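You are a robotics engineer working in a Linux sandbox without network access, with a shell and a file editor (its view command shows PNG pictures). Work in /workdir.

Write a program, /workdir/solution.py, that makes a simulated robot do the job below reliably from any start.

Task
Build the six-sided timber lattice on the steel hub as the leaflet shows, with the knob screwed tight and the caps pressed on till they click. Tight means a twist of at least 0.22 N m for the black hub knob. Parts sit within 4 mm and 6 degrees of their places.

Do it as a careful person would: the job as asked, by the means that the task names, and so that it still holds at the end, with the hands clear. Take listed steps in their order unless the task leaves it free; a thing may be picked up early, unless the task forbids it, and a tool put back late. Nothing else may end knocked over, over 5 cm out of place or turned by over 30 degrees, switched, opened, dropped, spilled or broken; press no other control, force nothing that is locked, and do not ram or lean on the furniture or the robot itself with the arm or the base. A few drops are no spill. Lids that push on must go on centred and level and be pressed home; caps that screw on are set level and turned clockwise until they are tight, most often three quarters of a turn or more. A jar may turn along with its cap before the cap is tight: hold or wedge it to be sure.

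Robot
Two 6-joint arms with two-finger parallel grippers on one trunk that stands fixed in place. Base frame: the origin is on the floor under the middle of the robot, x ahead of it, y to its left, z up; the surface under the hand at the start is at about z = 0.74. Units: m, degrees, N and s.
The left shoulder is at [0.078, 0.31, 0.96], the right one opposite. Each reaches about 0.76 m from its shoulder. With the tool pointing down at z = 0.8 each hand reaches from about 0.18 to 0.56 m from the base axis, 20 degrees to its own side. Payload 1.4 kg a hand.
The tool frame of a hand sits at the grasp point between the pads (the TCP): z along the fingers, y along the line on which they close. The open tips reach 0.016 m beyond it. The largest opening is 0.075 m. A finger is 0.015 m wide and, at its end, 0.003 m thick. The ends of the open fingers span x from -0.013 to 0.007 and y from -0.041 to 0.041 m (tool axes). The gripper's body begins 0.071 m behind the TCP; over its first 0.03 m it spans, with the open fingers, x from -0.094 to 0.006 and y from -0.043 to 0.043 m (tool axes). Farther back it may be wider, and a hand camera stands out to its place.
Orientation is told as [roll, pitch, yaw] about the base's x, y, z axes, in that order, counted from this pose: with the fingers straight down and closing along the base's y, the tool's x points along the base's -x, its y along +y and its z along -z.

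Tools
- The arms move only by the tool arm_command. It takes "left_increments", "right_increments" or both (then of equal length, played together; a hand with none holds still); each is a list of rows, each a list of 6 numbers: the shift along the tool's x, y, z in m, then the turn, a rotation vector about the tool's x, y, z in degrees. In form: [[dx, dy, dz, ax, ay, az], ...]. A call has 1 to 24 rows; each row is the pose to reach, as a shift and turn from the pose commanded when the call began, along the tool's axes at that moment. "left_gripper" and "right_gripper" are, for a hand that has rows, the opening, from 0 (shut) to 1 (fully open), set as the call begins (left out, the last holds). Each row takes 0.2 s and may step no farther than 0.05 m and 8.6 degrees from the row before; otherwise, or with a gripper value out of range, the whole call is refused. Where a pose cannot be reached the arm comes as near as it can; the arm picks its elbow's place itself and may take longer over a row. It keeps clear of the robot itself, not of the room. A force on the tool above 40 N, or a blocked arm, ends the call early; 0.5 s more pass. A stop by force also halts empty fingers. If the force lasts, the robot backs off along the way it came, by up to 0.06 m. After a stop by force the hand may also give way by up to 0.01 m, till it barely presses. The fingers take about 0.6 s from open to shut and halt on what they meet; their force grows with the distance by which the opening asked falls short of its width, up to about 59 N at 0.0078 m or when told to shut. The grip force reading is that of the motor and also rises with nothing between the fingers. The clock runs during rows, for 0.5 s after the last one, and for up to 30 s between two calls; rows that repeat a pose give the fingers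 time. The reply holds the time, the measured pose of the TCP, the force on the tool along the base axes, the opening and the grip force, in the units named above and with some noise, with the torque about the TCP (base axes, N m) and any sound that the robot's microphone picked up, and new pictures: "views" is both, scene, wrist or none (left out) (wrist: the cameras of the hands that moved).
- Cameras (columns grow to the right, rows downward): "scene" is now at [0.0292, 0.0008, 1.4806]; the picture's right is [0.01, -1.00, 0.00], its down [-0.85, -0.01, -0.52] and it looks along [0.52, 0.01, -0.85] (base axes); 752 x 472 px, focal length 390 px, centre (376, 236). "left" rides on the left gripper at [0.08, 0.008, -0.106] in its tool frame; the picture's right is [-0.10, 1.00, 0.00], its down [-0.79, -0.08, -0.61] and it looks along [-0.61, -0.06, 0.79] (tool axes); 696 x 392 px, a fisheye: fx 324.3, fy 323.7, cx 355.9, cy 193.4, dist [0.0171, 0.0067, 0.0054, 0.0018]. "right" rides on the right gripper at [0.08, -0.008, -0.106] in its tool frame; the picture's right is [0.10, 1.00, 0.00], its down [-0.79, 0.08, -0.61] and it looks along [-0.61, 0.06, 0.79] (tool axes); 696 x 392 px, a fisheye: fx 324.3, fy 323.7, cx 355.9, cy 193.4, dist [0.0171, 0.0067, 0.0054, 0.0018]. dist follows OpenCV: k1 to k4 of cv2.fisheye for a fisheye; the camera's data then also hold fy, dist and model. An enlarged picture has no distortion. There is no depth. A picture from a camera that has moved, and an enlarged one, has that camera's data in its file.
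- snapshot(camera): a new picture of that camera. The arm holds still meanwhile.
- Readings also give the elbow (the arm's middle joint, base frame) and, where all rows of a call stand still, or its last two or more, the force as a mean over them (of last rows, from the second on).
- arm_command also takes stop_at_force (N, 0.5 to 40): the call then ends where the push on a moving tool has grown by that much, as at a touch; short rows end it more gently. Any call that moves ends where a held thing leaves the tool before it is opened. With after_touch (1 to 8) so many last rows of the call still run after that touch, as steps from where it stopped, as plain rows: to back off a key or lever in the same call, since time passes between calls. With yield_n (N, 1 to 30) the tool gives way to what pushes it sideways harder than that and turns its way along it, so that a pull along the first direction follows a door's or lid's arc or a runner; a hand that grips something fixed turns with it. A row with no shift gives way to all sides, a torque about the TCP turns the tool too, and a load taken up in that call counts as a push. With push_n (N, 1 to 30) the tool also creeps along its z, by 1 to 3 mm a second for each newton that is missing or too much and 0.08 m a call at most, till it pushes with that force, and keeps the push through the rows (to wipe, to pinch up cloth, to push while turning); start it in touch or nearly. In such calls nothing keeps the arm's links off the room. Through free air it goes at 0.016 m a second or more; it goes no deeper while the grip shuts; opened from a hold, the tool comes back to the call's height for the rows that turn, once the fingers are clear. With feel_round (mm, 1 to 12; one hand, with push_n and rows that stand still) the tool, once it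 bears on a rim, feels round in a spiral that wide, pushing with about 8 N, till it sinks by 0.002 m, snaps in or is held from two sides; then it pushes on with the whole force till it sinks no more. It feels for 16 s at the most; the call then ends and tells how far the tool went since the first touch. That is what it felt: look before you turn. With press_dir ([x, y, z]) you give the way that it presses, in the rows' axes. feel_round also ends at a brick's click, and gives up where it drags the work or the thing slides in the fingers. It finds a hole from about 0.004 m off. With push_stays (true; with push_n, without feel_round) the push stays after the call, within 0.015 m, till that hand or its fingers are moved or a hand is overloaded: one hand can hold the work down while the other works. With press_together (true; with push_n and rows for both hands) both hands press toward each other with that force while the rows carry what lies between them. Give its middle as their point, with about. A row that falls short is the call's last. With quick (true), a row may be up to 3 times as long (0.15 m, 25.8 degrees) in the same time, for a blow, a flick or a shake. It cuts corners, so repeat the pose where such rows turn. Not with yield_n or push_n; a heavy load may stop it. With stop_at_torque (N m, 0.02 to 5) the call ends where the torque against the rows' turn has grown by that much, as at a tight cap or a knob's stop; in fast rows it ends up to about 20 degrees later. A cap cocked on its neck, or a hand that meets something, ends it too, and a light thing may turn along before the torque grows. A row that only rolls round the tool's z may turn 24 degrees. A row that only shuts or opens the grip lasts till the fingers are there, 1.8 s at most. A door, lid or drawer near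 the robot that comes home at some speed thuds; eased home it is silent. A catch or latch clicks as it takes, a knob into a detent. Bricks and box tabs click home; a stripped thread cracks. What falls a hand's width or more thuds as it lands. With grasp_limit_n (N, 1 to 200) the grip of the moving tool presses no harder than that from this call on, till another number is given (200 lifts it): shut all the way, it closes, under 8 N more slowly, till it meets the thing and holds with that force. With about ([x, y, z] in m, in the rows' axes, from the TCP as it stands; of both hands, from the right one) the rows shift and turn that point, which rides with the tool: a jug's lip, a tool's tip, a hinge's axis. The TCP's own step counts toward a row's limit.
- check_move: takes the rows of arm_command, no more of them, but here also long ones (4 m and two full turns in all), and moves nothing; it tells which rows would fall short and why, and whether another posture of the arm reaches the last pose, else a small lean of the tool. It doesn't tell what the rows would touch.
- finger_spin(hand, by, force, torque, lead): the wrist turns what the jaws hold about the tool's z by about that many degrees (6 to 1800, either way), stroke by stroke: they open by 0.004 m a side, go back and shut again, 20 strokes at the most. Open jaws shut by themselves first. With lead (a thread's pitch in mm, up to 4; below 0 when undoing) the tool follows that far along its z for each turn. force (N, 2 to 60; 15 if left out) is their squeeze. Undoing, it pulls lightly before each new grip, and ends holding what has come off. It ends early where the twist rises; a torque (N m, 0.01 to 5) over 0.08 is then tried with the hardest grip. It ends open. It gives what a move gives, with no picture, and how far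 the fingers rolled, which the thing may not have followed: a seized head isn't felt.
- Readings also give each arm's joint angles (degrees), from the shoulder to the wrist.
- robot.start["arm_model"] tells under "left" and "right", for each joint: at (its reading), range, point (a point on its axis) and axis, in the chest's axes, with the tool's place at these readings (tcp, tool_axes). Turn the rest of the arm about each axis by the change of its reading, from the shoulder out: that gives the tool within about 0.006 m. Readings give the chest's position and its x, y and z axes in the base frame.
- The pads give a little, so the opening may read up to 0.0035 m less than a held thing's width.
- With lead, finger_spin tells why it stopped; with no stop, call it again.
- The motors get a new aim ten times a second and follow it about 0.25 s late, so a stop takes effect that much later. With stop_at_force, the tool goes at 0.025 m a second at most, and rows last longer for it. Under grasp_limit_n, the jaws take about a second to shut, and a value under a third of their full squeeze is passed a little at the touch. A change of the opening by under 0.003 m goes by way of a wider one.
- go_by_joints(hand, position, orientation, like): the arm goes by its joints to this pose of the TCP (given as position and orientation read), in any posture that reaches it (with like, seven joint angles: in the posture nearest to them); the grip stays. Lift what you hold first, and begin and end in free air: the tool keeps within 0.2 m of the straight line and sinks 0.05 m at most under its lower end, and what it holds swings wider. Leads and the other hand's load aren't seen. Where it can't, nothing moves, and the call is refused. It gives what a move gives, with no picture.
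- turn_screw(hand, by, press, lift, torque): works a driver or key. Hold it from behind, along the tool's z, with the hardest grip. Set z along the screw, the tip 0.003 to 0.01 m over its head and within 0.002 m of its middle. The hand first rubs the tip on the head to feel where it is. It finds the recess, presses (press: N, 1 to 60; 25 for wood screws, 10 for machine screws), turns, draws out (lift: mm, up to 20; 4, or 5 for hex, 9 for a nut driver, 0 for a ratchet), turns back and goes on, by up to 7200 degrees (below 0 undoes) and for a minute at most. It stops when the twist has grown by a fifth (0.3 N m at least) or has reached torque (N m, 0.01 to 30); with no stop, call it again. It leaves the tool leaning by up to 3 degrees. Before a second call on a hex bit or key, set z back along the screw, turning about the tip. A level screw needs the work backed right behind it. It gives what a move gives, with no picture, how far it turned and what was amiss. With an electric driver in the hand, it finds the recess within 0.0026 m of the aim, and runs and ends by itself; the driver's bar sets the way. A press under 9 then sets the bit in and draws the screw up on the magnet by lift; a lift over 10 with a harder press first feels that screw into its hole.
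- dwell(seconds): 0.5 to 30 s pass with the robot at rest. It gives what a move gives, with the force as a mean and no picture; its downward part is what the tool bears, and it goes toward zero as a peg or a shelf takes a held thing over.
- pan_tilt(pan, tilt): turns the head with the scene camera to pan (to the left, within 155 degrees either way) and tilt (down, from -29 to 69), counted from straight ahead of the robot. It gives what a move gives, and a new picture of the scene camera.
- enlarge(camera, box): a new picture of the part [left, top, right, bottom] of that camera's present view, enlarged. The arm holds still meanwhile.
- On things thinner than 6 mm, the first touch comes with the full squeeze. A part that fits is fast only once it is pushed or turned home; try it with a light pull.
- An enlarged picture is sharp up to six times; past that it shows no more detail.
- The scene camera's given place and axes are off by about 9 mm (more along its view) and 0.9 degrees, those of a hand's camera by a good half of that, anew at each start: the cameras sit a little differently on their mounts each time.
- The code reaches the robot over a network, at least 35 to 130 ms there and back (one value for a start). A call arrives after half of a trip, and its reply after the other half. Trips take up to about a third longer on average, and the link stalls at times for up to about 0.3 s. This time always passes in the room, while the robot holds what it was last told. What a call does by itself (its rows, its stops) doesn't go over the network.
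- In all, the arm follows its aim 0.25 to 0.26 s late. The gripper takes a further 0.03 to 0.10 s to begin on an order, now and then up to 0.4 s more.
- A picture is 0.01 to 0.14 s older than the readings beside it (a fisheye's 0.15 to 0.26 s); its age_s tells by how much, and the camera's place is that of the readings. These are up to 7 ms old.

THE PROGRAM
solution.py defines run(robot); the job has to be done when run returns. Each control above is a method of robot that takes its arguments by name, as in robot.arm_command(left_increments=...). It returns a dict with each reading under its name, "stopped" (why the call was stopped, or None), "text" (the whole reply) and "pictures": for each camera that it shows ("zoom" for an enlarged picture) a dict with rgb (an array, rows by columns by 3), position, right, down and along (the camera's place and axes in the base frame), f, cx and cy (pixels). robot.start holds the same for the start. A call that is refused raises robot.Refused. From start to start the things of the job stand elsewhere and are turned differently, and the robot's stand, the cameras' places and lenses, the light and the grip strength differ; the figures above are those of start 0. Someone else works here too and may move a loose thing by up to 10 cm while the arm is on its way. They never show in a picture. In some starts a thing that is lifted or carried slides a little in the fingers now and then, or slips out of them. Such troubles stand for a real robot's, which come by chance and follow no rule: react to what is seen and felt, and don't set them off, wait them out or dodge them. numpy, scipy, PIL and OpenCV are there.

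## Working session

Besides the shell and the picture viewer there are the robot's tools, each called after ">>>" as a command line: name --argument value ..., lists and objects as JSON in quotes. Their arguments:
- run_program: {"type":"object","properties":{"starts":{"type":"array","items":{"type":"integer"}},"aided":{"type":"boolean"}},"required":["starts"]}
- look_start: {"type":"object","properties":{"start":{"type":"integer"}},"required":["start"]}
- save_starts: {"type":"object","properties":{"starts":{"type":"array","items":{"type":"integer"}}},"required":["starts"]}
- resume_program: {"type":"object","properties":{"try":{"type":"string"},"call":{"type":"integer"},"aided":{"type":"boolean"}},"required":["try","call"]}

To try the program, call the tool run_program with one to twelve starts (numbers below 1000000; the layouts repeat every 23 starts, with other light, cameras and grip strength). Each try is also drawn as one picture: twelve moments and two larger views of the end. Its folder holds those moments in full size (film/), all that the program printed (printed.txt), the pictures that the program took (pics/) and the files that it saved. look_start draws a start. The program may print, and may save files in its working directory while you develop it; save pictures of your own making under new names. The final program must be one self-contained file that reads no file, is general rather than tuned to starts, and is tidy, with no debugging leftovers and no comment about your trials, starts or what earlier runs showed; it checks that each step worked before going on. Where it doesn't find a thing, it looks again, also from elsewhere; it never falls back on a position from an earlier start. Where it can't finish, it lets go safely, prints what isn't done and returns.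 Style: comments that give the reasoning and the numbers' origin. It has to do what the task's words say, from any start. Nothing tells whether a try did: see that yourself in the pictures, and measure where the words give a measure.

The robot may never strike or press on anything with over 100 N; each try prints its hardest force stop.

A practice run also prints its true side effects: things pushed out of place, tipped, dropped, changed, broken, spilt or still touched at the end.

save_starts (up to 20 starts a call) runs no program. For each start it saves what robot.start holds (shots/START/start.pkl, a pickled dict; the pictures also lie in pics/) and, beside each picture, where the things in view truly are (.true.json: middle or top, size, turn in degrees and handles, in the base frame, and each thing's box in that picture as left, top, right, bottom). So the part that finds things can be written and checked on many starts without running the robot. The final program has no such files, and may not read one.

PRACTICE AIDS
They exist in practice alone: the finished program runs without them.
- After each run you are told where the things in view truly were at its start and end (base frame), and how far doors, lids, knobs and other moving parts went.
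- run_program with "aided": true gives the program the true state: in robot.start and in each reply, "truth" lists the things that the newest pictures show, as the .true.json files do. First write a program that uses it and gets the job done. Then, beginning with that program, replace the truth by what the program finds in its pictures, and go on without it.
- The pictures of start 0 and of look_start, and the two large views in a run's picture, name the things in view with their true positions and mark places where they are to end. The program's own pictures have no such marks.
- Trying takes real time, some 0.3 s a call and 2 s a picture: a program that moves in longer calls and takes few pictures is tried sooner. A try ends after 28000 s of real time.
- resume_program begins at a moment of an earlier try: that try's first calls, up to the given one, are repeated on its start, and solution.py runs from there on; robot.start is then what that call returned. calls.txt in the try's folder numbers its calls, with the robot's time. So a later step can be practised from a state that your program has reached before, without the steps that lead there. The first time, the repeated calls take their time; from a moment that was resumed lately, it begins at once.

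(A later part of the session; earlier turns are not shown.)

>>> run_program --starts '[12,13,14,15,16,17,18,19,20,21,22]'

```text
start 12: the program ran to its end; ended at 608 s after 280 calls; force stops 0; side effects: none; picture: runs/037_start12/film.png
truly, at the start (base frame, m): steel hub middle [0.464, -0.047, 0.76], turned -72.0 degrees; dark spoke middle [0.175, 0.352, 0.77], turned 97.0 degrees; dark spoke middle [0.523, 0.467, 0.77], turned -76.0 degrees; dark spoke middle [0.29, 0.346, 0.77], turned -63.0 degrees; dark spoke middle [0.385, 0.477, 0.77], turned -24.0 degrees; dark spoke middle [0.556, 0.096, 0.77], turned -92.0 degrees; dark spoke middle [0.607, 0.329, 0.77], turned -64.0 degrees; pale lath middle [0.179, -0.347, 0.745], turned -93.0 degrees; pale lath middle [0.272, -0.302, 0.745], turned -90.0 degrees; pale lath middle [0.302, -0.009, 0.745], turned -97.0 degrees; pale lath middle [0.435, -0.378, 0.745], turned -98.0 degrees; pale lath middle [0.359, -0.313, 0.745], turned -86.0 degrees; pale lath middle [0.483, -0.193, 0.745], turned 169.0 degrees; orange pin cap middle [0.279, 0.478, 0.748], turned 30.0 degrees; orange pin cap middle [0.29, 0.223, 0.748], turned 161.0 degrees; orange pin cap middle [0.338, 0.18, 0.748], turned 10.0 degrees
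truly, at the end (base frame, m): steel hub middle [0.363, -0.062, 0.76], turned -80.0 degrees; dark spoke middle [0.175, 0.352, 0.77], turned 97.0 degrees; dark spoke middle [0.347, 0.03, 0.77], turned 100.0 degrees; dark spoke middle [0.292, -0.122, 0.77], turned -141.0 degrees; dark spoke middle [0.433, -0.001, 0.77], turned 42.0 degrees; dark spoke middle [0.379, -0.154, 0.77], turned -81.0 degrees; dark spoke middle [0.45, -0.095, 0.77], turned -21.0 degrees; pale lath middle [0.179, -0.347, 0.745], turned -93.0 degrees; pale lath middle [0.292, -0.425, 0.745], turned 112.0 degrees; pale lath middle [0.525, -0.349, 0.745], turned -119.0 degrees; pale lath middle [0.435, -0.378, 0.745], turned -98.0 degrees; pale lath middle [0.314, -0.315, 0.745], turned -42.0 degrees; pale lath middle [0.3, -0.574, 0.745], turned 163.0 degrees; orange pin cap middle [0.279, 0.478, 0.748], turned 30.0 degrees; orange pin cap middle [0.29, 0.223, 0.748], turned 161.0 degrees; orange pin cap middle [0.338, 0.18, 0.748], turned 10.0 degrees
Setback: the left arm fell short.
Setback: the left arm fell short.
Setback: the left arm fell short.
Setback: the left arm fell short.
Setback: the left arm fell short.
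Setback: the left arm fell short.
Setback: the left arm fell short.
Setback: the left arm fell short.
Not done: the knob isn't tight; a spoke of step 2 isn't mounted; a knob of step 3 isn't mounted; a lath of step 4 isn't mounted; a lath of step 4 isn't mounted; a lath of step 4 isn't mounted; a lath of step 5 isn't mounted; a lath of step 5 isn't mounted; a lath of step 5 isn't mounted; a cap of step 6 isn't mounted; a cap of step 6 isn't mounted; a cap of step 6 isn't mounted; a cap of step 6 isn't mounted; a cap of step 6 isn't mounted; a cap of step 6 isn't mounted.

start 13: the program ran to its end; ended at 1340 s after 644 calls; force stops 0; side effects: none; picture: runs/037_start13/film.png
truly, at the start (base frame, m): steel hub middle [0.263, 0.107, 0.76], turned -61.0 degrees; dark spoke middle [0.452, 0.21, 0.77], turned -125.0 degrees; dark spoke middle [0.347, 0.379, 0.77], turned 84.0 degrees; dark spoke middle [0.379, 0.626, 0.77], turned -162.0 degrees; dark spoke middle [0.579, 0.654, 0.77], turned -174.0 degrees; dark spoke middle [0.223, 0.292, 0.77], turned -79.0 degrees; dark spoke middle [0.536, 0.465, 0.77], turned -28.0 degrees; pale lath middle [0.19, -0.236, 0.745], turned -82.0 degrees; pale lath middle [0.441, 0.051, 0.745], turned -48.0 degrees; pale lath middle [0.268, -0.102, 0.745], turned -87.0 degrees; pale lath middle [0.34, -0.117, 0.745], turned -86.0 degrees; pale lath middle [0.597, -0.268, 0.745], turned 169.0 degrees; pale lath middle [0.569, -0.141, 0.745], turned -122.0 degrees; orange pin cap middle [0.252, 0.593, 0.748], turned -166.0 degrees; orange pin cap middle [0.32, 0.731, 0.748], turned -36.0 degrees; orange pin cap middle [0.659, 0.531, 0.748], turned 161.0 degrees
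truly, at the end (base frame, m): steel hub middle [0.371, -0.042, 0.761], turned -81.0 degrees; dark spoke middle [0.283, -0.011, 0.77], turned 161.0 degrees; dark spoke middle [0.387, -0.134, 0.77], turned -79.0 degrees; dark spoke middle [0.299, -0.103, 0.77], turned -139.0 degrees; dark spoke middle [0.354, 0.049, 0.77], turned 101.0 degrees; dark spoke middle [0.441, 0.018, 0.77], turned 41.0 degrees; dark spoke middle [0.458, -0.074, 0.77], turned -19.0 degrees; pale lath middle [-0.136, -0.159, 0.051], turned 0.0 degrees; pale lath middle [0.412, 0.076, 0.785], turned -20.0 degrees; pale lath middle [0.328, -0.161, 0.773], turned 160.0 degrees; pale lath middle [0.289, 0.053, 0.774], turned -139.0 degrees; pale lath middle [0.493, -0.02, 0.774], turned -79.0 degrees; pale lath middle [0.452, -0.138, 0.785], turned -140.0 degrees; orange pin cap middle [0.252, 0.593, 0.748], turned -166.0 degrees; orange pin cap middle [0.32, 0.731, 0.748], turned -36.0 degrees; orange pin cap middle [0.659, 0.531, 0.748], turned 161.0 degrees
Setback: the right arm was stopped: stopped in row 24 (right hand): the arm was blocked (arm near the robot's body); the commanded pose is now the measured one.
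Setback: the right arm fell short.
Setback: the right arm fell short.
Setback: the right arm fell short.
Setback: the right arm fell short.
Setback: the right arm fell short.
Setback: the right arm fell short.
Setback: the right arm fell short.
Setback: the right arm fell short.
Not done: a lath of step 5 isn't mounted; a cap of step 6 isn't mounted; a cap of step 6 isn't mounted; a cap of step 6 isn't mounted; a cap of step 6 isn't mounted; a cap of step 6 isn't mounted; a cap of step 6 isn't mounted.

start 14: the program ran to its end; ended at 1642 s after 758 calls; force stops 0; side effects: none; picture: runs/037_start14/film.png
truly, at the start (base frame, m): steel hub middle [0.645, -0.165, 0.76], turned 11.0 degrees; dark spoke middle [0.342, 0.37, 0.77], turned -100.0 degrees; dark spoke middle [0.432, 0.161, 0.77], turned 29.0 degrees; dark spoke middle [0.499, 0.481, 0.77], turned -169.0 degrees; dark spoke middle [0.501, -0.034, 0.77], turned -169.0 degrees; dark spoke middle [0.666, 0.345, 0.77], turned -76.0 degrees; dark spoke middle [0.679, 0.037, 0.77], turned -135.0 degrees; pale lath middle [0.367, -0.301, 0.745], turned -118.0 degrees; pale lath middle [0.371, -0.015, 0.745], turned -82.0 degrees; pale lath middle [0.47, -0.292, 0.745], turned -93.0 degrees; pale lath middle [0.543, -0.295, 0.745], turned -94.0 degrees; pale lath middle [0.543, -0.461, 0.745], turned -8.0 degrees; pale lath middle [0.782, -0.371, 0.745], turned -135.0 degrees; orange pin cap middle [0.754, 0.399, 0.748], turned -47.0 degrees; orange pin cap middle [0.569, 0.268, 0.748], turned -11.0 degrees; orange pin cap middle [0.54, 0.092, 0.748], turned 27.0 degrees
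truly, at the end (base frame, m): steel hub middle [0.421, 0.003, 0.761], turned 17.0 degrees; dark spoke middle [0.44, 0.094, 0.77], turned 79.0 degrees; dark spoke middle [0.491, -0.059, 0.77], turned -41.0 degrees; dark spoke middle [0.352, 0.064, 0.77], turned 139.0 degrees; dark spoke middle [0.333, -0.027, 0.77], turned -161.0 degrees; dark spoke middle [0.403, -0.088, 0.77], turned -101.0 degrees; dark spoke middle [0.509, 0.032, 0.77], turned 19.0 degrees; pale lath middle [0.338, -0.092, 0.785], turned 139.0 degrees; pale lath middle [0.504, 0.097, 0.774], turned -41.0 degrees; pale lath middle [0.298, 0.027, 0.774], turned -101.0 degrees; pale lath middle [0.462, -0.116, 0.773], turned -161.0 degrees; pale lath middle [0.381, 0.121, 0.785], turned 19.0 degrees; pale lath middle [0.544, -0.022, 0.785], turned -101.0 degrees; orange pin cap middle [0.53, -0.093, 0.799], turned -103.0 degrees; orange pin cap middle [0.558, 0.049, 0.799], turned -55.0 degrees; orange pin cap middle [0.449, 0.145, 0.799], turned 30.0 degrees
Setback: a lath isn't where it was.
The lattice is built.

start 15: the program ran to its end; ended at 1726 s after 840 calls; force stops 0; side effects: none; picture: runs/037_start15/film.png
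truly, at the start (base frame, m): steel hub middle [0.48, -0.006, 0.76], turned 174.0 degrees; dark spoke middle [0.327, 0.06, 0.77], turned 130.0 degrees; dark spoke middle [0.38, 0.289, 0.77], turned 91.0 degrees; dark spoke middle [0.457, 0.458, 0.77], turned 1.0 degrees; dark spoke middle [0.518, 0.137, 0.77], turned -133.0 degrees; dark spoke middle [0.356, 0.536, 0.77], turned -18.0 degrees; dark spoke middle [0.632, 0.341, 0.77], turned 110.0 degrees; pale lath middle [0.356, -0.117, 0.745], turned -14.0 degrees; pale lath middle [0.386, -0.472, 0.745], turned -20.0 degrees; pale lath middle [0.396, -0.266, 0.745], turned -96.0 degrees; pale lath middle [0.523, -0.371, 0.745], turned -16.0 degrees; pale lath middle [0.657, -0.135, 0.745], turned -81.0 degrees; pale lath middle [0.558, -0.204, 0.745], turned 60.0 degrees; orange pin cap middle [0.555, 0.531, 0.748], turned 163.0 degrees; orange pin cap middle [0.562, 0.389, 0.748], turned -40.0 degrees; orange pin cap middle [0.333, 0.375, 0.748], turned -43.0 degrees
truly, at the end (base frame, m): steel hub middle [0.386, 0.041, 0.761], turned -161.0 degrees; dark spoke middle [0.473, 0.073, 0.77], turned 21.0 degrees; dark spoke middle [0.315, 0.101, 0.77], turned 140.0 degrees; dark spoke middle [0.457, -0.019, 0.77], turned -40.0 degrees; dark spoke middle [0.402, 0.133, 0.77], turned 81.0 degrees; dark spoke middle [0.369, -0.05, 0.77], turned -100.0 degrees; dark spoke middle [0.299, 0.009, 0.77], turned -159.0 degrees; pale lath middle [0.466, 0.138, 0.773], turned 141.0 degrees; pale lath middle [0.262, 0.063, 0.774], turned 80.0 degrees; pale lath middle [0.305, -0.055, 0.785], turned 140.0 degrees; pale lath middle [0.428, -0.077, 0.774], turned 20.0 degrees; pale lath middle [0.342, 0.159, 0.785],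 turned -160.0 degrees; pale lath middle [0.509, 0.02, 0.785], turned 80.0 degrees; orange pin cap middle [0.522, 0.092, 0.799], turned 106.0 degrees; orange pin cap middle [0.361, -0.102, 0.799], turned -82.0 degrees; orange pin cap middle [0.25, -0.009, 0.799], turned -115.0 degrees
Setback: there is no room beside a lath.
Setback: the left arm was stopped: stopped in row 17 (left hand): the held thing left the tool; the commanded pose is now the measured one.
The lattice is built.

start 16: the program ran to its end; ended at 1462 s after 734 calls; force stops 0; side effects: none; picture: runs/037_start16/film.png
truly, at the start (base frame, m): steel hub middle [0.459, -0.034, 0.76], turned 8.0 degrees; dark spoke middle [0.392, 0.31, 0.77], turned -118.0 degrees; dark spoke middle [0.47, 0.481, 0.77], turned -41.0 degrees; dark spoke middle [0.65, 0.441, 0.77], turned 2.0 degrees; dark spoke middle [0.445, 0.083, 0.77], turned 16.0 degrees; dark spoke middle [0.491, 0.287, 0.77], turned -113.0 degrees; dark spoke middle [0.582, 0.148, 0.77], turned -93.0 degrees; pale lath middle [0.318, -0.093, 0.745], turned 92.0 degrees; pale lath middle [0.332, -0.289, 0.745], turned -90.0 degrees; pale lath middle [0.271, -0.309, 0.745], turned 93.0 degrees; pale lath middle [0.444, -0.271, 0.745], turned -82.0 degrees; pale lath middle [0.659, -0.21, 0.745], turned -89.0 degrees; pale lath middle [0.55, -0.203, 0.745], turned -99.0 degrees; orange pin cap middle [0.307, 0.233, 0.748], turned 46.0 degrees; orange pin cap middle [0.374, 0.49, 0.748], turned 129.0 degrees; orange pin cap middle [0.535, 0.155, 0.748], turned -42.0 degrees
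truly, at the end (base frame, m): steel hub middle [0.38, 0.001, 0.761], turned 38.0 degrees; dark spoke middle [0.366, 0.093, 0.77], turned 100.0 degrees; dark spoke middle [0.453, 0.059, 0.77], turned 39.0 degrees; dark spoke middle [0.467, -0.033, 0.77], turned -21.0 degrees; dark spoke middle [0.394, -0.091, 0.77], turned -81.0 degrees; dark spoke middle [0.308, -0.057, 0.77], turned -141.0 degrees; dark spoke middle [0.294, 0.034, 0.77], turned 160.0 degrees; pale lath middle [0.301, 0.098, 0.785], turned 39.0 degrees; pale lath middle [0.335, -0.116, 0.785], turned 159.0 degrees; pale lath middle [0.425, 0.118, 0.773], turned 159.0 degrees; pale lath middle [0.459, -0.097, 0.774], turned 39.0 degrees; pale lath middle [0.504, 0.02, 0.785], turned -81.0 degrees; pale lath middle [0.256, -0.019, 0.774], turned -81.0 degrees; orange pin cap middle [0.245, 0.052, 0.799], turned -20.0 degrees; orange pin cap middle [0.357, 0.144, 0.799], turned 77.0 degrees; orange pin cap middle [0.493, 0.092, 0.799], turned -63.0 degrees
Setback: the left arm was stopped: stopped in row 1 (left hand): the held thing left the tool; the commanded pose is now the measured one.
Setback: there is no room beside a cap.
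The lattice is built.

start 17: the program ran to its end; ended at 1450 s after 678 calls; force stops 0; side effects: none; picture: runs/037_start17/film.png
truly, at the start (base frame, m): steel hub middle [0.475, -0.07, 0.76], turned 147.0 degrees; dark spoke middle [0.201, 0.261, 0.77], turned -86.0 degrees; dark spoke middle [0.315, 0.143, 0.77], turned 12.0 degrees; dark spoke middle [0.312, 0.309, 0.77], turned -86.0 degrees; dark spoke middle [0.261, 0.287, 0.77], turned -83.0 degrees; dark spoke middle [0.29, 0.467, 0.77], turned 88.0 degrees; dark spoke middle [0.661, 0.285, 0.77], turned -5.0 degrees; pale lath middle [0.196, -0.38, 0.745], turned -80.0 degrees; pale lath middle [0.262, -0.303, 0.745], turned -93.0 degrees; pale lath middle [0.333, -0.566, 0.745], turned 170.0 degrees; pale lath middle [0.291, -0.152, 0.745], turned 5.0 degrees; pale lath middle [0.385, -0.299, 0.745], turned -133.0 degrees; pale lath middle [0.554, -0.368, 0.745], turned -87.0 degrees; orange pin cap middle [0.436, 0.311, 0.748], turned 73.0 degrees; orange pin cap middle [0.199, 0.366, 0.748], turned -119.0 degrees; orange pin cap middle [0.511, 0.158, 0.748], turned -103.0 degrees
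truly, at the end (base frame, m): steel hub middle [0.367, -0.033, 0.761], turned 158.0 degrees; dark spoke middle [0.28, 0.0, 0.77], turned 160.0 degrees; dark spoke middle [0.295, -0.092, 0.77], turned -140.0 degrees; dark spoke middle [0.352, 0.059, 0.77], turned 100.0 degrees; dark spoke middle [0.439, 0.026, 0.77], turned 40.0 degrees; dark spoke middle [0.454, -0.066, 0.77], turned -20.0 degrees; dark spoke middle [0.382, -0.125, 0.77], turned -80.0 degrees; pale lath middle [0.243, -0.054, 0.774], turned -80.0 degrees; pale lath middle [0.323, -0.151, 0.785], turned 160.0 degrees; pale lath middle [0.447, -0.13, 0.773], turned -140.0 degrees; pale lath middle [0.491, -0.012, 0.785], turned 100.0 degrees; pale lath middle [0.287, 0.064, 0.785], turned -140.0 degrees; pale lath middle [0.411, 0.084, 0.774], turned -21.0 degrees; orange pin cap middle [0.503, -0.084, 0.799], turned 5.0 degrees; orange pin cap middle [0.343, 0.11, 0.799], turned 85.0 degrees; orange pin cap middle [0.255, -0.126, 0.799], turned -155.0 degrees
Not done: a cap seems to be over 4 mm off its place.

start 18: the program ran to its end; ended at 1537 s after 725 calls; force stops 0; side effects: none; picture: runs/037_start18/film.png
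truly, at the start (base frame, m): steel hub middle [0.608, -0.14, 0.76], turned -74.0 degrees; dark spoke middle [0.434, 0.169, 0.77], turned -2.0 degrees; dark spoke middle [0.701, 0.261, 0.77], turned -111.0 degrees; dark spoke middle [0.489, 0.526, 0.77], turned 128.0 degrees; dark spoke middle [0.355, 0.384, 0.77], turned 77.0 degrees; dark spoke middle [0.53, 0.24, 0.77], turned -10.0 degrees; dark spoke middle [0.713, 0.501, 0.77], turned 123.0 degrees; pale lath middle [0.424, -0.216, 0.745], turned -86.0 degrees; pale lath middle [0.394, -0.358, 0.745], turned 177.0 degrees; pale lath middle [0.402, 0.087, 0.745], turned 12.0 degrees; pale lath middle [0.439, -0.03, 0.745], turned 150.0 degrees; pale lath middle [0.579, -0.348, 0.745], turned 138.0 degrees; pale lath middle [0.637, 0.016, 0.745], turned 140.0 degrees; orange pin cap middle [0.417, 0.346, 0.748], turned 107.0 degrees; orange pin cap middle [0.397, 0.258, 0.748], turned -59.0 degrees; orange pin cap middle [0.628, 0.51, 0.748], turned 91.0 degrees
truly, at the end (base frame, m): steel hub middle [0.42, 0.039, 0.761], turned -41.0 degrees; dark spoke middle [0.402, -0.052, 0.77], turned -101.0 degrees; dark spoke middle [0.333, 0.009, 0.77], turned -161.0 degrees; dark spoke middle [0.35, 0.1, 0.77], turned 139.0 degrees; dark spoke middle [0.508, 0.07, 0.77], turned 20.0 degrees; dark spoke middle [0.49, -0.022, 0.77], turned -40.0 degrees; dark spoke middle [0.438, 0.13, 0.77], turned 79.0 degrees; pale lath middle [0.297, 0.063, 0.773], turned -101.0 degrees; pale lath middle [0.461, -0.079, 0.774], turned -161.0 degrees; pale lath middle [0.502, 0.134, 0.774], turned -41.0 degrees; pale lath middle [0.38, 0.158, 0.785], turned -161.0 degrees; pale lath middle [0.544, 0.016, 0.785], turned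 -101.0 degrees; pale lath middle [0.338, -0.056, 0.785], turned 139.0 degrees; orange pin cap middle [0.311, 0.134, 0.799], turned 66.0 degrees; orange pin cap middle [0.448, 0.181, 0.799], turned -70.0 degrees; orange pin cap middle [0.53, -0.055, 0.799], turned 34.0 degrees
The lattice is built.

start 19: the program ran to its end; ended at 1497 s after 706 calls; force stops 0; side effects: none; picture: runs/037_start19/film.png
truly, at the start (base frame, m): steel hub middle [0.511, 0.013, 0.76], turned -15.0 degrees; dark spoke middle [0.339, 0.259, 0.77], turned -85.0 degrees; dark spoke middle [0.333, 0.049, 0.77], turned 104.0 degrees; dark spoke middle [0.469, 0.162, 0.77], turned 100.0 degrees; dark spoke middle [0.73, 0.333, 0.77], turned 51.0 degrees; dark spoke middle [0.416, 0.468, 0.77], turned -47.0 degrees; dark spoke middle [0.581, 0.169, 0.77], turned -18.0 degrees; pale lath middle [0.497, -0.559, 0.745], turned -155.0 degrees; pale lath middle [0.501, -0.113, 0.745], turned 161.0 degrees; pale lath middle [0.397, -0.354, 0.745], turned -89.0 degrees; pale lath middle [0.537, -0.454, 0.745], turned 1.0 degrees; pale lath middle [0.349, -0.214, 0.745], turned -11.0 degrees; pale lath middle [0.595, -0.263, 0.745], turned 113.0 degrees; orange pin cap middle [0.413, 0.314, 0.748], turned -113.0 degrees; orange pin cap middle [0.374, 0.378, 0.748], turned -142.0 degrees; orange pin cap middle [0.518, 0.38, 0.748], turned -34.0 degrees
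truly, at the end (base frame, m): steel hub middle [0.37, 0.002, 0.761], turned -21.0 degrees; dark spoke middle [0.442, 0.062, 0.77], turned 40.0 degrees; dark spoke middle [0.284, 0.035, 0.77], turned 159.0 degrees; dark spoke middle [0.355, 0.094, 0.77], turned 100.0 degrees; dark spoke middle [0.299, -0.057, 0.77], turned -140.0 degrees; dark spoke middle [0.386, -0.09, 0.77], turned -79.0 degrees; dark spoke middle [0.458, -0.03, 0.77], turned -19.0 degrees; pale lath middle [0.247, -0.019, 0.774], turned -80.0 degrees; pale lath middle [0.291, 0.099, 0.785], turned -140.0 degrees; pale lath middle [0.414, 0.12, 0.773], turned 160.0 degrees; pale lath middle [0.452, -0.094, 0.774], turned 40.0 degrees; pale lath middle [0.327, -0.116, 0.784], turned -20.0 degrees; pale lath middle [0.494, 0.024, 0.785], turned -80.0 degrees; orange pin cap middle [0.259, -0.091, 0.799], turned -148.0 degrees; orange pin cap middle [0.235, 0.053, 0.799], turned 138.0 degrees; orange pin cap middle [0.482, 0.095, 0.799], turned -70.0 degrees
Setback: the right arm was stopped: stopped in row 2 (right hand): the held thing left the tool; the commanded pose is now the measured one.
Setback: the left arm was stopped: stopped in row 17 (left hand): the held thing left the tool; the commanded pose is now the measured one.
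The lattice is built.

start 20: the program ran to its end; ended at 1488 s after 697 calls; force stops 0; side effects: none; picture: runs/037_start20/film.png
truly, at the start (base frame, m): steel hub middle [0.293, 0.111, 0.76], turned 45.0 degrees; dark spoke middle [0.359, 0.432, 0.77], turned -90.0 degrees; dark spoke middle [0.64, 0.272, 0.77], turned -118.0 degrees; dark spoke middle [0.387, 0.271, 0.77], turned -175.0 degrees; dark spoke middle [0.463, 0.144, 0.77], turned 84.0 degrees; dark spoke middle [0.516, 0.423, 0.77], turned -87.0 degrees; dark spoke middle [0.487, 0.562, 0.77], turned 153.0 degrees; pale lath middle [0.402, -0.358, 0.745], turned -3.0 degrees; pale lath middle [0.391, -0.292, 0.745], turned 10.0 degrees; pale lath middle [0.359, -0.196, 0.745], turned 14.0 degrees; pale lath middle [0.515, -0.042, 0.745], turned -69.0 degrees; pale lath middle [0.747, -0.134, 0.745], turned -163.0 degrees; pale lath middle [0.643, 0.082, 0.745], turned -69.0 degrees; orange pin cap middle [0.389, 0.619, 0.748], turned -66.0 degrees; orange pin cap middle [0.424, 0.698, 0.748], turned 88.0 degrees; orange pin cap middle [0.337, 0.63, 0.748], turned 113.0 degrees
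truly, at the end (base frame, m): steel hub middle [0.381, 0.039, 0.761], turned 78.0 degrees; dark spoke middle [0.469, 0.068, 0.77], turned 19.0 degrees; dark spoke middle [0.4, 0.129, 0.77], turned 79.0 degrees; dark spoke middle [0.293, 0.009, 0.77], turned -161.0 degrees; dark spoke middle [0.45, -0.024, 0.77], turned -42.0 degrees; dark spoke middle [0.362, -0.053, 0.77], turned -101.0 degrees; dark spoke middle [0.311, 0.1, 0.77], turned 139.0 degrees; pale lath middle [0.504, 0.013, 0.774], turned 79.0 degrees; pale lath middle [0.298, -0.056, 0.773], turned -41.0 degrees; pale lath middle [0.421, -0.081, 0.785], turned 19.0 degrees; pale lath middle [0.341, 0.157, 0.774], turned 19.0 degrees; pale lath middle [0.258, 0.062, 0.785], turned -101.0 degrees; pale lath middle [0.464, 0.132, 0.785], turned -41.0 degrees; orange pin cap middle [0.352, -0.104, 0.799], turned -168.0 degrees; orange pin cap middle [0.519, 0.085, 0.799], turned 15.0 degrees; orange pin cap middle [0.244, -0.009, 0.799], turned 26.0 degrees
Setback: the fingers don't get down beside a lath.
The lattice is built.

start 21: the program ran to its end; ended at 1474 s after 693 calls; force stops 0; side effects: none; picture: runs/037_start21/film.png
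truly, at the start (base frame, m): steel hub middle [0.336, -0.175, 0.76], turned -163.0 degrees; dark spoke middle [0.35, 0.262, 0.77], turned 51.0 degrees; dark spoke middle [0.484, 0.156, 0.77], turned 179.0 degrees; dark spoke middle [0.684, 0.196, 0.77], turned -83.0 degrees; dark spoke middle [0.433, 0.448, 0.77], turned -162.0 degrees; dark spoke middle [0.464, 0.001, 0.77], turned 52.0 degrees; dark spoke middle [0.566, 0.392, 0.77], turned 118.0 degrees; pale lath middle [0.371, -0.354, 0.745], turned 12.0 degrees; pale lath middle [0.668, -0.495, 0.745], turned 57.0 degrees; pale lath middle [0.371, -0.577, 0.745], turned -98.0 degrees; pale lath middle [0.49, -0.166, 0.745], turned -129.0 degrees; pale lath middle [0.422, -0.426, 0.745], turned 0.0 degrees; pale lath middle [0.555, -0.544, 0.745], turned -106.0 degrees; orange pin cap middle [0.604, 0.187, 0.748], turned -29.0 degrees; orange pin cap middle [0.528, 0.211, 0.748], turned -173.0 degrees; orange pin cap middle [0.457, 0.288, 0.748], turned 52.0 degrees
truly, at the end (base frame, m): steel hub middle [0.38, 0.041, 0.761], turned -101.0 degrees; dark spoke middle [0.364, -0.05, 0.77], turned -100.0 degrees; dark spoke middle [0.309, 0.101, 0.77], turned 140.0 degrees; dark spoke middle [0.293, 0.009, 0.77], turned -159.0 degrees; dark spoke middle [0.396, 0.133, 0.77], turned 80.0 degrees; dark spoke middle [0.451, -0.019, 0.77], turned -40.0 degrees; dark spoke middle [0.468, 0.073, 0.77], turned 21.0 degrees; pale lath middle [0.3, -0.055, 0.773], turned -40.0 degrees; pale lath middle [0.461, 0.138, 0.785], turned -40.0 degrees; pale lath middle [0.423, -0.077, 0.785], turned 20.0 degrees; pale lath middle [0.337, 0.159, 0.774], turned -160.0 degrees; pale lath middle [0.503, 0.019, 0.774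], turned 80.0 degrees; pale lath middle [0.257, 0.062, 0.785], turned 80.0 degrees; orange pin cap middle [0.491, -0.053, 0.799], turned -54.0 degrees; orange pin cap middle [0.355, -0.102, 0.799], turned 161.0 degrees; orange pin cap middle [0.405, 0.184, 0.799], turned 41.0 degrees
Setback: a hub isn't where it was.
The lattice is built.

start 22: the program ran to its end; ended at 1570 s after 742 calls; force stops 0; side effects: none; picture: runs/037_start22/film.png
truly, at the start (base frame, m): steel hub middle [0.524, 0.046, 0.76], turned 95.0 degrees; dark spoke middle [0.336, 0.588, 0.77], turned 176.0 degrees; dark spoke middle [0.235, 0.271, 0.77], turned -144.0 degrees; dark spoke middle [0.389, 0.455, 0.77], turned -93.0 degrees; dark spoke middle [0.479, 0.248, 0.77], turned -85.0 degrees; dark spoke middle [0.271, 0.403, 0.77], turned -13.0 degrees; dark spoke middle [0.503, 0.7, 0.77], turned 163.0 degrees; pale lath middle [0.287, 0.131, 0.745], turned -24.0 degrees; pale lath middle [0.436, -0.292, 0.745], turned 95.0 degrees; pale lath middle [0.308, -0.152, 0.745], turned -73.0 degrees; pale lath middle [0.381, -0.132, 0.745], turned -92.0 degrees; pale lath middle [0.562, -0.171, 0.745], turned 38.0 degrees; pale lath middle [0.353, 0.02, 0.745], turned -175.0 degrees; orange pin cap middle [0.542, 0.533, 0.748], turned -147.0 degrees; orange pin cap middle [0.337, 0.334, 0.748], turned -132.0 degrees; orange pin cap middle [0.543, 0.459, 0.748], turned -80.0 degrees
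truly, at the end (base frame, m): steel hub middle [0.375, 0.004, 0.761], turned 99.0 degrees; dark spoke middle [0.36, 0.095, 0.77], turned 100.0 degrees; dark spoke middle [0.303, -0.055, 0.77], turned -140.0 degrees; dark spoke middle [0.288, 0.036, 0.77], turned 160.0 degrees; dark spoke middle [0.39, -0.088, 0.77], turned -81.0 degrees; dark spoke middle [0.446, 0.063, 0.77], turned 40.0 degrees; dark spoke middle [0.462, -0.029, 0.77], turned -20.0 degrees; pale lath middle [0.251, -0.017, 0.773], turned -80.0 degrees; pale lath middle [0.331, -0.114, 0.785], turned 160.0 degrees; pale lath middle [0.295, 0.1, 0.785], turned -140.0 degrees; pale lath middle [0.455, -0.093, 0.774], turned -141.0 degrees; pale lath middle [0.498, 0.025, 0.785], turned 100.0 degrees; pale lath middle [0.418, 0.122, 0.774], turned 160.0 degrees; orange pin cap middle [0.398, -0.139, 0.799], turned 132.0 degrees; orange pin cap middle [0.351, 0.147, 0.799], turned -168.0 degrees; orange pin cap middle [0.511, -0.047, 0.799], turned -146.0 degrees
Setback: the spoke isn't seen in the fingers.
Setback: the spoke isn't seen in the fingers.
Setback: a spoke isn't where it was.
The lattice is built.
```

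View /workdir/runs/037_start12/film.png

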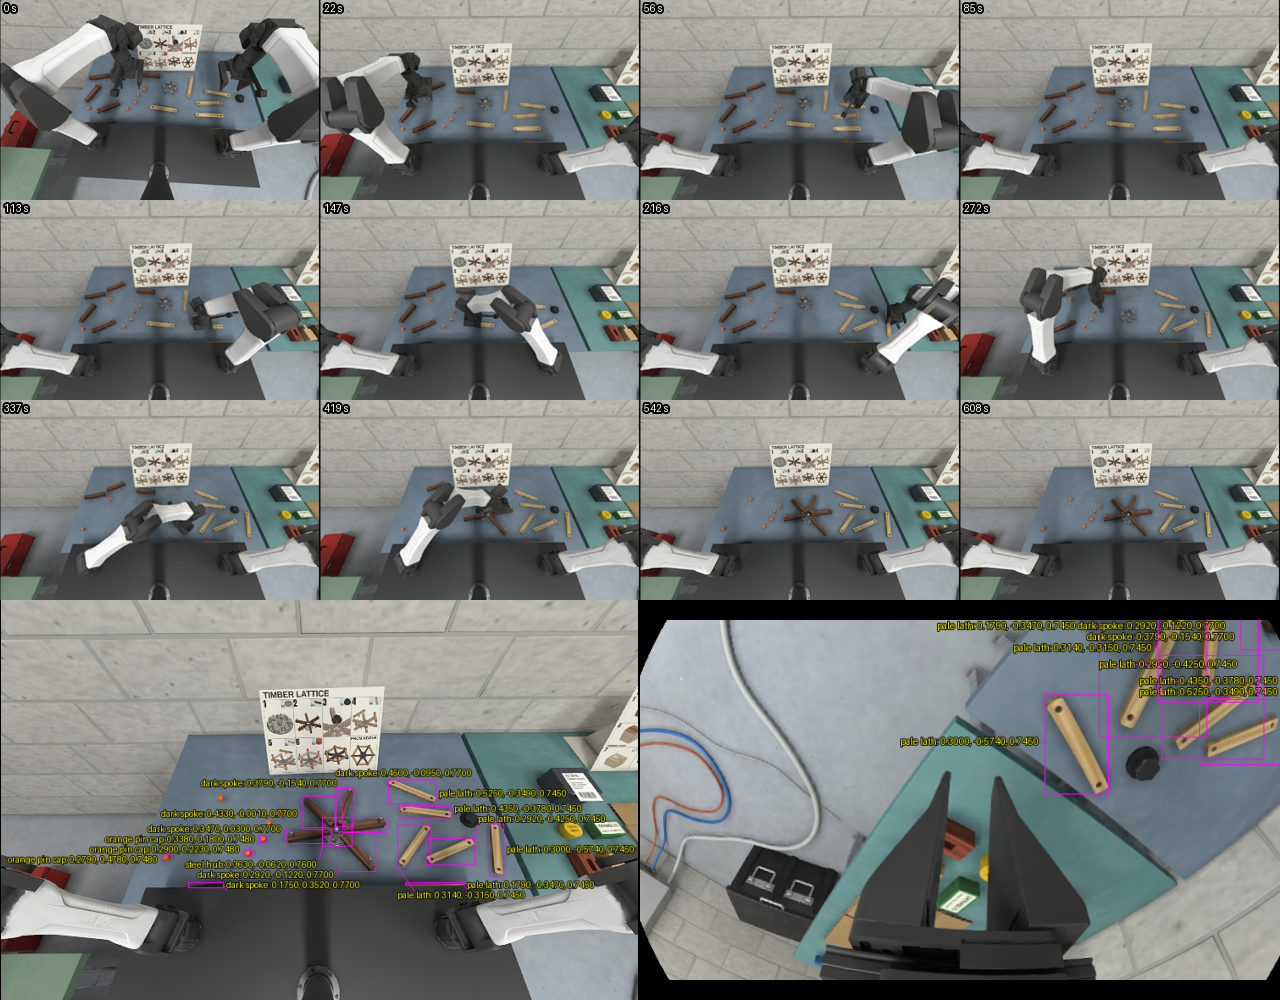

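View /workdir/runs/037_start13/film.png

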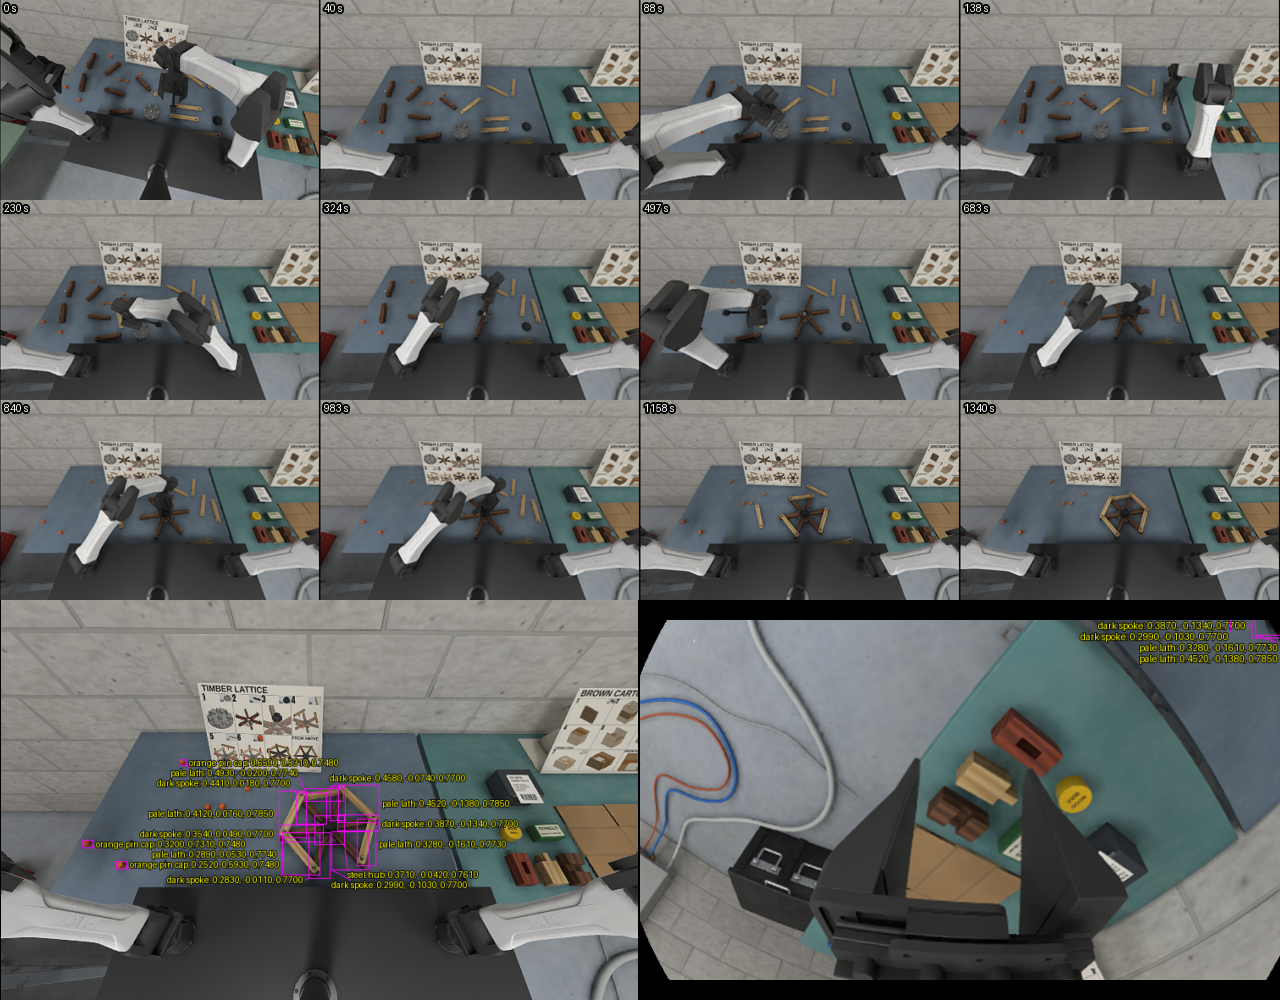

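```bash
cd /workdir; cat src/a70_room.py src/a50_kinematics.py; ls runs/037_start13; ls runs/037_start13/pics | wc -l; tail -3 runs/037_start13/calls.txt
```

```text
PLATE = block_shape(-0.2, 0.165, 0.44, 0.6, 0.87)   # on which the arms stand, as check_move shows it


class Room:
    """What a hand can bump into."""

    FAR = 30 * MM   # larger gaps aren't told apart

    def __init__(self, bench, arms, things):
        self.bench, self.feet = bench, [arm.linkage.base[:2] for arm in arms]
        self.things = {thing: (thing.kind.shape, thing.pose) for thing in things}

    def furniture_gaps(self, points):
        x, y, z = points.T
        depth, between_ends = self.bench.behind_leaflet(points[:, :2])
        # The leaflet is 0.27 m high and leans back by 30 degrees or more; 8 mm are for its fit.
        leaflet = np.max([-between_ends, (z - TABLE) * np.sin(28 * DEG) - depth * np.cos(28 * DEG), z - TABLE - 0.27], 0)
        # The robot keeps off its own plate by its readings, up to 15 mm from the truth, so that gap counts a third.
        plate = PLATE.gap(points) / 3
        # The arms' feet, and whatever stands beside the bench.
        feet = [np.maximum(norm(points[:, :2] - foot) - 0.06, z - 1.04) for foot in self.feet]
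        sides = self.bench.corners()[:, 1]
        beside = np.maximum(np.minimum(y - sides.min(), sides.max() - y) + 0.1, z - 0.92)
        return np.min([leaflet - 8 * MM, plate, beside, *feet], 0)

    def part_gaps(self, points, ignore=()):
        gaps = np.full(len(points), self.FAR)
        low = np.flatnonzero(points[:, 2] < TABLE + 0.11)
        for thing, (shape, place) in self.things.items():
            if thing not in ignore:
                near = low[norm(points[low] - apply(place, shape.middle)) < shape.radius + self.FAR]
                gaps[near] = np.minimum(gaps[near], shape.gap(apply(inverse(place), points[near])))
        return gaps

    def hand_gaps(self, arm, tools, openings, ignore=()):
        """The least gap round the hand, for each of these poses."""
        points = apply(tools, HAND_POINTS[:, :3])
        points += (np.asarray(openings).reshape(-1, 1) * HAND_POINTS[:, 3])[..., None] * tools[:, None, :3, 1]
        listed = points.reshape(-1, 3)
        gaps = np.minimum(self.furniture_gaps(listed), self.part_gaps(listed, ignore)).reshape(len(tools), -1)
        # The fingertips are meant to come near the bench.
        heights = points[..., 2] - TABLE
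        gaps = np.minimum(gaps, heights + 10 * MM * ((HAND_POINTS[:, 2] > -5 * MM) & (heights > 0)))
        # A degree of error in the hand's turn shows more, the farther back a point lies.
        gaps -= 0.02 * norm(HAND_POINTS[:, :3] - FINGER_TIP * UP)
        # The forearm, 0.1 m thick, runs from the wrist toward the shoulder.
        wrist = apply(tools, [arm.linkage.wrist])
        forearm = wrist + np.array([0, 0.08, 0.16, 0.24])[:, None] * unit(arm.linkage.base - wrist) * (1, 1, 0)
        depth, between_ends = self.bench.behind_leaflet(forearm[..., :2])
        leaflet = np.maximum(-between_ends, (forearm[..., 2] - TABLE) / 2 - depth * np.cos(30 * DEG))
        return np.minimum(gaps.min(1), leaflet.min(1) - 0.05)

    def load_gaps(self, kind, places, ignore=()):
        """The least gap round a part, apart from the bench under it, for each of these poses."""
        points = apply(places, kind.shape.points).reshape(-1, 3)
        return np.minimum(self.furniture_gaps(points), self.part_gaps(points, ignore)).reshape(len(places), -1).min(1)

    def gaps(self, arm, tools, opening):
        """The least gap round the hand and what it holds, for each of these poses."""
        gaps = self.hand_gaps(arm, tools, opening, [arm.held])
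        if not arm.held:
            return gaps
        places, kind = tools @ arm.held.local, arm.held.kind
        return np.min([gaps, self.load_gaps(kind, places, [arm.held]), apply(places, kind.shape.points)[..., 2].min(1) - TABLE], 0)

# ----------------------------------------------------------------------------
# The arms' kinematics
# ----------------------------------------------------------------------------

class Linkage:
    """One arm as robot.start["arm_model"] describes it, in the base frame."""

    def __init__(self, start, hand):
        model = start["arm_model"][hand]
        chest = pose(np.array(start["chest axes"]).T, start["chest position"])
        self.used = [i for i, (low, high) in enumerate(model["range"]) if high > low]
        self.zero = np.radians(model["at"])[self.used]
        self.low, self.high = np.radians(model["range"])[self.used].T
        self.points = apply(chest, model["point"])[self.used]
        self.axes = unit(np.array(model["axis"])[self.used] @ chest[:3, :3].T)
        u, _, vt = np.linalg.svd(np.array(model["tool_axes"]).T)
        self.tool = chest @ pose(u @ vt, model["tcp"])
        # Stretched straight up, the arm shows the lengths that the closed solution needs.
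        self.upright = np.array([0, 0, 0, 0, 90 * DEG, 0])
        tool, jacobian, points = self.forward(self.upright)
        self.signs = np.sign((jacobian[3:].T * [UP, Y, Y, Y, X, UP]).sum(1))
        self.base = np.r_[points[0, :2], points[1, 2]]
        self.shoulder = points[1, 0] - points[0, 0]
        self.upper, self.fore = np.diff(points[1:4, [2, 0]], axis=0) @ (1, 1j)
        wrist = np.r_[points[5, :2], points[4, 2]]
        self.neck = wrist[2] - points[3, 2]
        self.wrist = apply(inverse(tool), wrist)

    def forward(self, joints):
        """The tool's pose, its Jacobian (shift and turn per joint), and the joints' places."""
        T, points, axes = np.eye(4), [], []
        for point, axis, angle in zip(self.points, self.axes, joints - self.zero):
            points.append(T[:3, :3] @ point + T[:3, 3])
            axes.append(T[:3, :3] @ axis)
            rotation = turn(axis * angle)
            T = T @ pose(rotation, point - rotation @ point)
        T = T @ self.tool
        points, axes = np.array(points), np.array(axes)
        return T, np.vstack([np.cross(axes, T[:3, 3] - points).T, axes.T]), points

    def solve(self, tools, errors=np.zeros(6)):
        """Joint readings, elbow up, for a stack of poses, and each one's room (in radians) to the
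        nearest joint limit or to the stretched elbow; below 0 the pose is out of reach."""
        x, y, z = (apply(tools, [self.wrist])[:, 0] - self.base).T
        azimuth = np.arctan2(y, x)
        axes = (spin(-azimuth) @ tools)[:, :3, :3]
        pitch = np.arctan2(axes[:, 0, 2], axes[:, 2, 2]) % (2 * np.pi)
        # In the arm's plane, places are complex numbers: up is real, outward imaginary.
        reach = z + 1j * (np.hypot(x, y) - self.shoulder) - self.neck * np.exp(1j * pitch)
        upper, fore = abs(self.upper), abs(self.fore)
        cosine = (abs(reach) ** 2 - upper ** 2 - fore ** 2) / (2 * upper * fore)
        # Near the full stretch the joints race and the robot's own solver may give up, so the arm
        # is called stretched at a bend of 18 degrees, 6 mm short of it, and never sent below 14.
        bend = np.arccos(np.clip(cosine, -1, 1))
        slack = np.where(cosine > 1, 1 - cosine, bend) - max(self.signs[2] * errors[2], 0) - 18 * DEG
        bend = np.maximum(bend, 14 * DEG)
        shoulder = wrap(np.angle(reach / (upper + fore * np.exp(1j * bend)) / self.upper))
        elbow = bend - np.angle(self.fore / self.upper)
        joints = self.upright - errors + self.signs * np.c_[
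            azimuth, shoulder, elbow, pitch - shoulder - elbow,
            -np.arcsin(np.clip(axes[:, 1, 2], -1, 1)), np.arctan2(axes[:, 1, 0], axes[:, 1, 1])]
        return joints, np.minimum(np.minimum(joints - self.low, self.high - joints).min(1), slack)

    def within(self, joints):
        """These joint angles, kept off the limits by the 1.5 degrees that a command may be off."""
        return np.clip(joints, self.low + 1.5 * DEG, self.high - 1.5 * DEG)

    def angles(self, tool):
        return self.solve(tool[None])[0][0]

    def weight(self, joints, load):
        """The torques that the arm's own weight (a guess from its looks) and a load in kg put on the joints."""
        tool, jacobian, points = self.forward(joints)
        masses = np.array([1.3, 1.0, 0.4, 0.4, 0.7, load])
        places = np.array([(points[1] + points[2]) / 2, (points[2] + points[3]) / 2, points[3], points[5],
                           apply(tool, (-0.04, 0, -0.1)), tool[:3, 3]])
        levers = np.cross(places[None] - points[:, None], -9.81 * UP) * jacobian[3:].T[:, None]
        return (levers.sum(2) * (np.arange(6)[:, None] <= (1, 2, 3, 4, 5, 5))) @ masses


class Hand:
    """Where a hand truly is. The readings come from the motors; the truth differs by joint offsets,
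    gear ratios, bending under weight, the place of the arm's foot, and a small rest that is the
    same for postures that are near each other. The filter learns all that from the pictures."""

    REST = spread(0.7, 0.1)
    TYPICAL = np.array([0, 30, 85, 50, 90, 0]) * DEG

    def __init__(self, belief, start, name):
        self.belief, self.name = belief, name
        self.side = 1 if name == "left" else -1
        self.linkage = Linkage(start, name)
        self.offsets = belief.add(np.array([1, 1.2, 1.2, 3, 3, 3]) * DEG)
        self.ratios = belief.add(np.full(6, 0.008))
        self.bending = belief.add(np.array([0, 0.2, 0.25, 0.7, 0.7, 0]) * DEG)   # for each N m
        self.foot = belief.add(spread(12, 0.7))
        self.rest = belief.add(self.REST)
        self.load, self.joints = 0.0, None
        self.fingers = [Frame(belief, np.eye(4), self) for _ in FINGERS]
        for finger, kind in zip(self.fingers, FINGERS):
            finger.kind = kind
        self.read(start)
        self.camera = Camera(name, belief, inverse(self.reading) @ Picture(start["pictures"][name]).pose, self, spread(4, 0.4))

    def read(self, reply):
        joints = np.radians(reply[self.name + "_joint angles"])[self.linkage.used]
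        if self.joints is not None:
            self.belief.fade(self.rest, self.REST, np.exp(-norm(joints - self.joints) / 0.6))
        self.joints = joints
        rotation = Rotation.from_euler("xyz", reply[self.name + "_orientation"], degrees=True).as_matrix()
        self.reading = pose(rotation @ FINGERS_DOWN, reply[self.name + "_position"])
        self.opening = reply[self.name + "_opening"]
        self.force = np.array(reply.get(self.name + "_mean force", reply[self.name + "_wrist_force"]))
        self.torque = np.array(reply[self.name + "_torque"])
        for finger, way in zip(self.fingers, (-0.5, 0.5)):
            finger.anchor = shift(y=way * self.opening)
        self.located = None

    def model(self, joints, reading, x):
        """The true pose that goes with a reading, and its twist for a change of the state."""
        linkage = self.linkage
        sweep, torques = joints - self.TYPICAL, linkage.weight(joints, self.load)
        T, jacobian, _ = linkage.forward(joints + x[self.offsets] + x[self.ratios] * sweep + x[self.bending] * torques)
        jacobian[:3] += np.cross(T[:3, 3], jacobian[3:].T).T
        foot = shift(*linkage.base)
        T = foot @ stepped(x[self.foot]) @ inverse(foot) @ T @ inverse(linkage.forward(joints)[0]) @ reading
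        J = np.zeros((6, len(x)))
        J[:, self.offsets], J[:, self.ratios], J[:, self.bending] = jacobian, jacobian * sweep, jacobian * torques
        J[:, self.foot], J[:, self.rest] = twist(foot), twist(T)
        return T @ stepped(x[self.rest]), J

    def locate(self, x):
        if self.located is None or not np.array_equal(x, self.located[0]):
            self.located = x.copy(), self.model(self.joints, self.reading, x)
        return self.located[1]

    @property
    def pose(self):
        return self.locate(self.belief.x)[0]

    def reach(self, tools):
        """Linkage.solve for true poses, with the errors of a typical posture."""
        x, linkage = self.belief.x, self.linkage
        foot = shift(*linkage.base)
        errors = x[self.offsets] + x[self.bending] * linkage.weight(self.TYPICAL, self.load)
        return linkage.solve(foot @ inverse(stepped(x[self.foot])) @ inverse(foot) @ tools, errors)

    def reading_for(self, tool):
        """The reading at which the tool truly has this pose."""
        reading = tool
        for _ in range(3):
            joints = self.linkage.angles(reading)
            reading = reading @ inverse(self.model(joints, reading, self.belief.x)[0]) @ tool
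        return reading

calls.txt
film
film.png
pics
printed.txt
solution.py
346
642 1330.8 s arm_command
643 1336.8 s arm_command
644 1339.5 s arm_command
```

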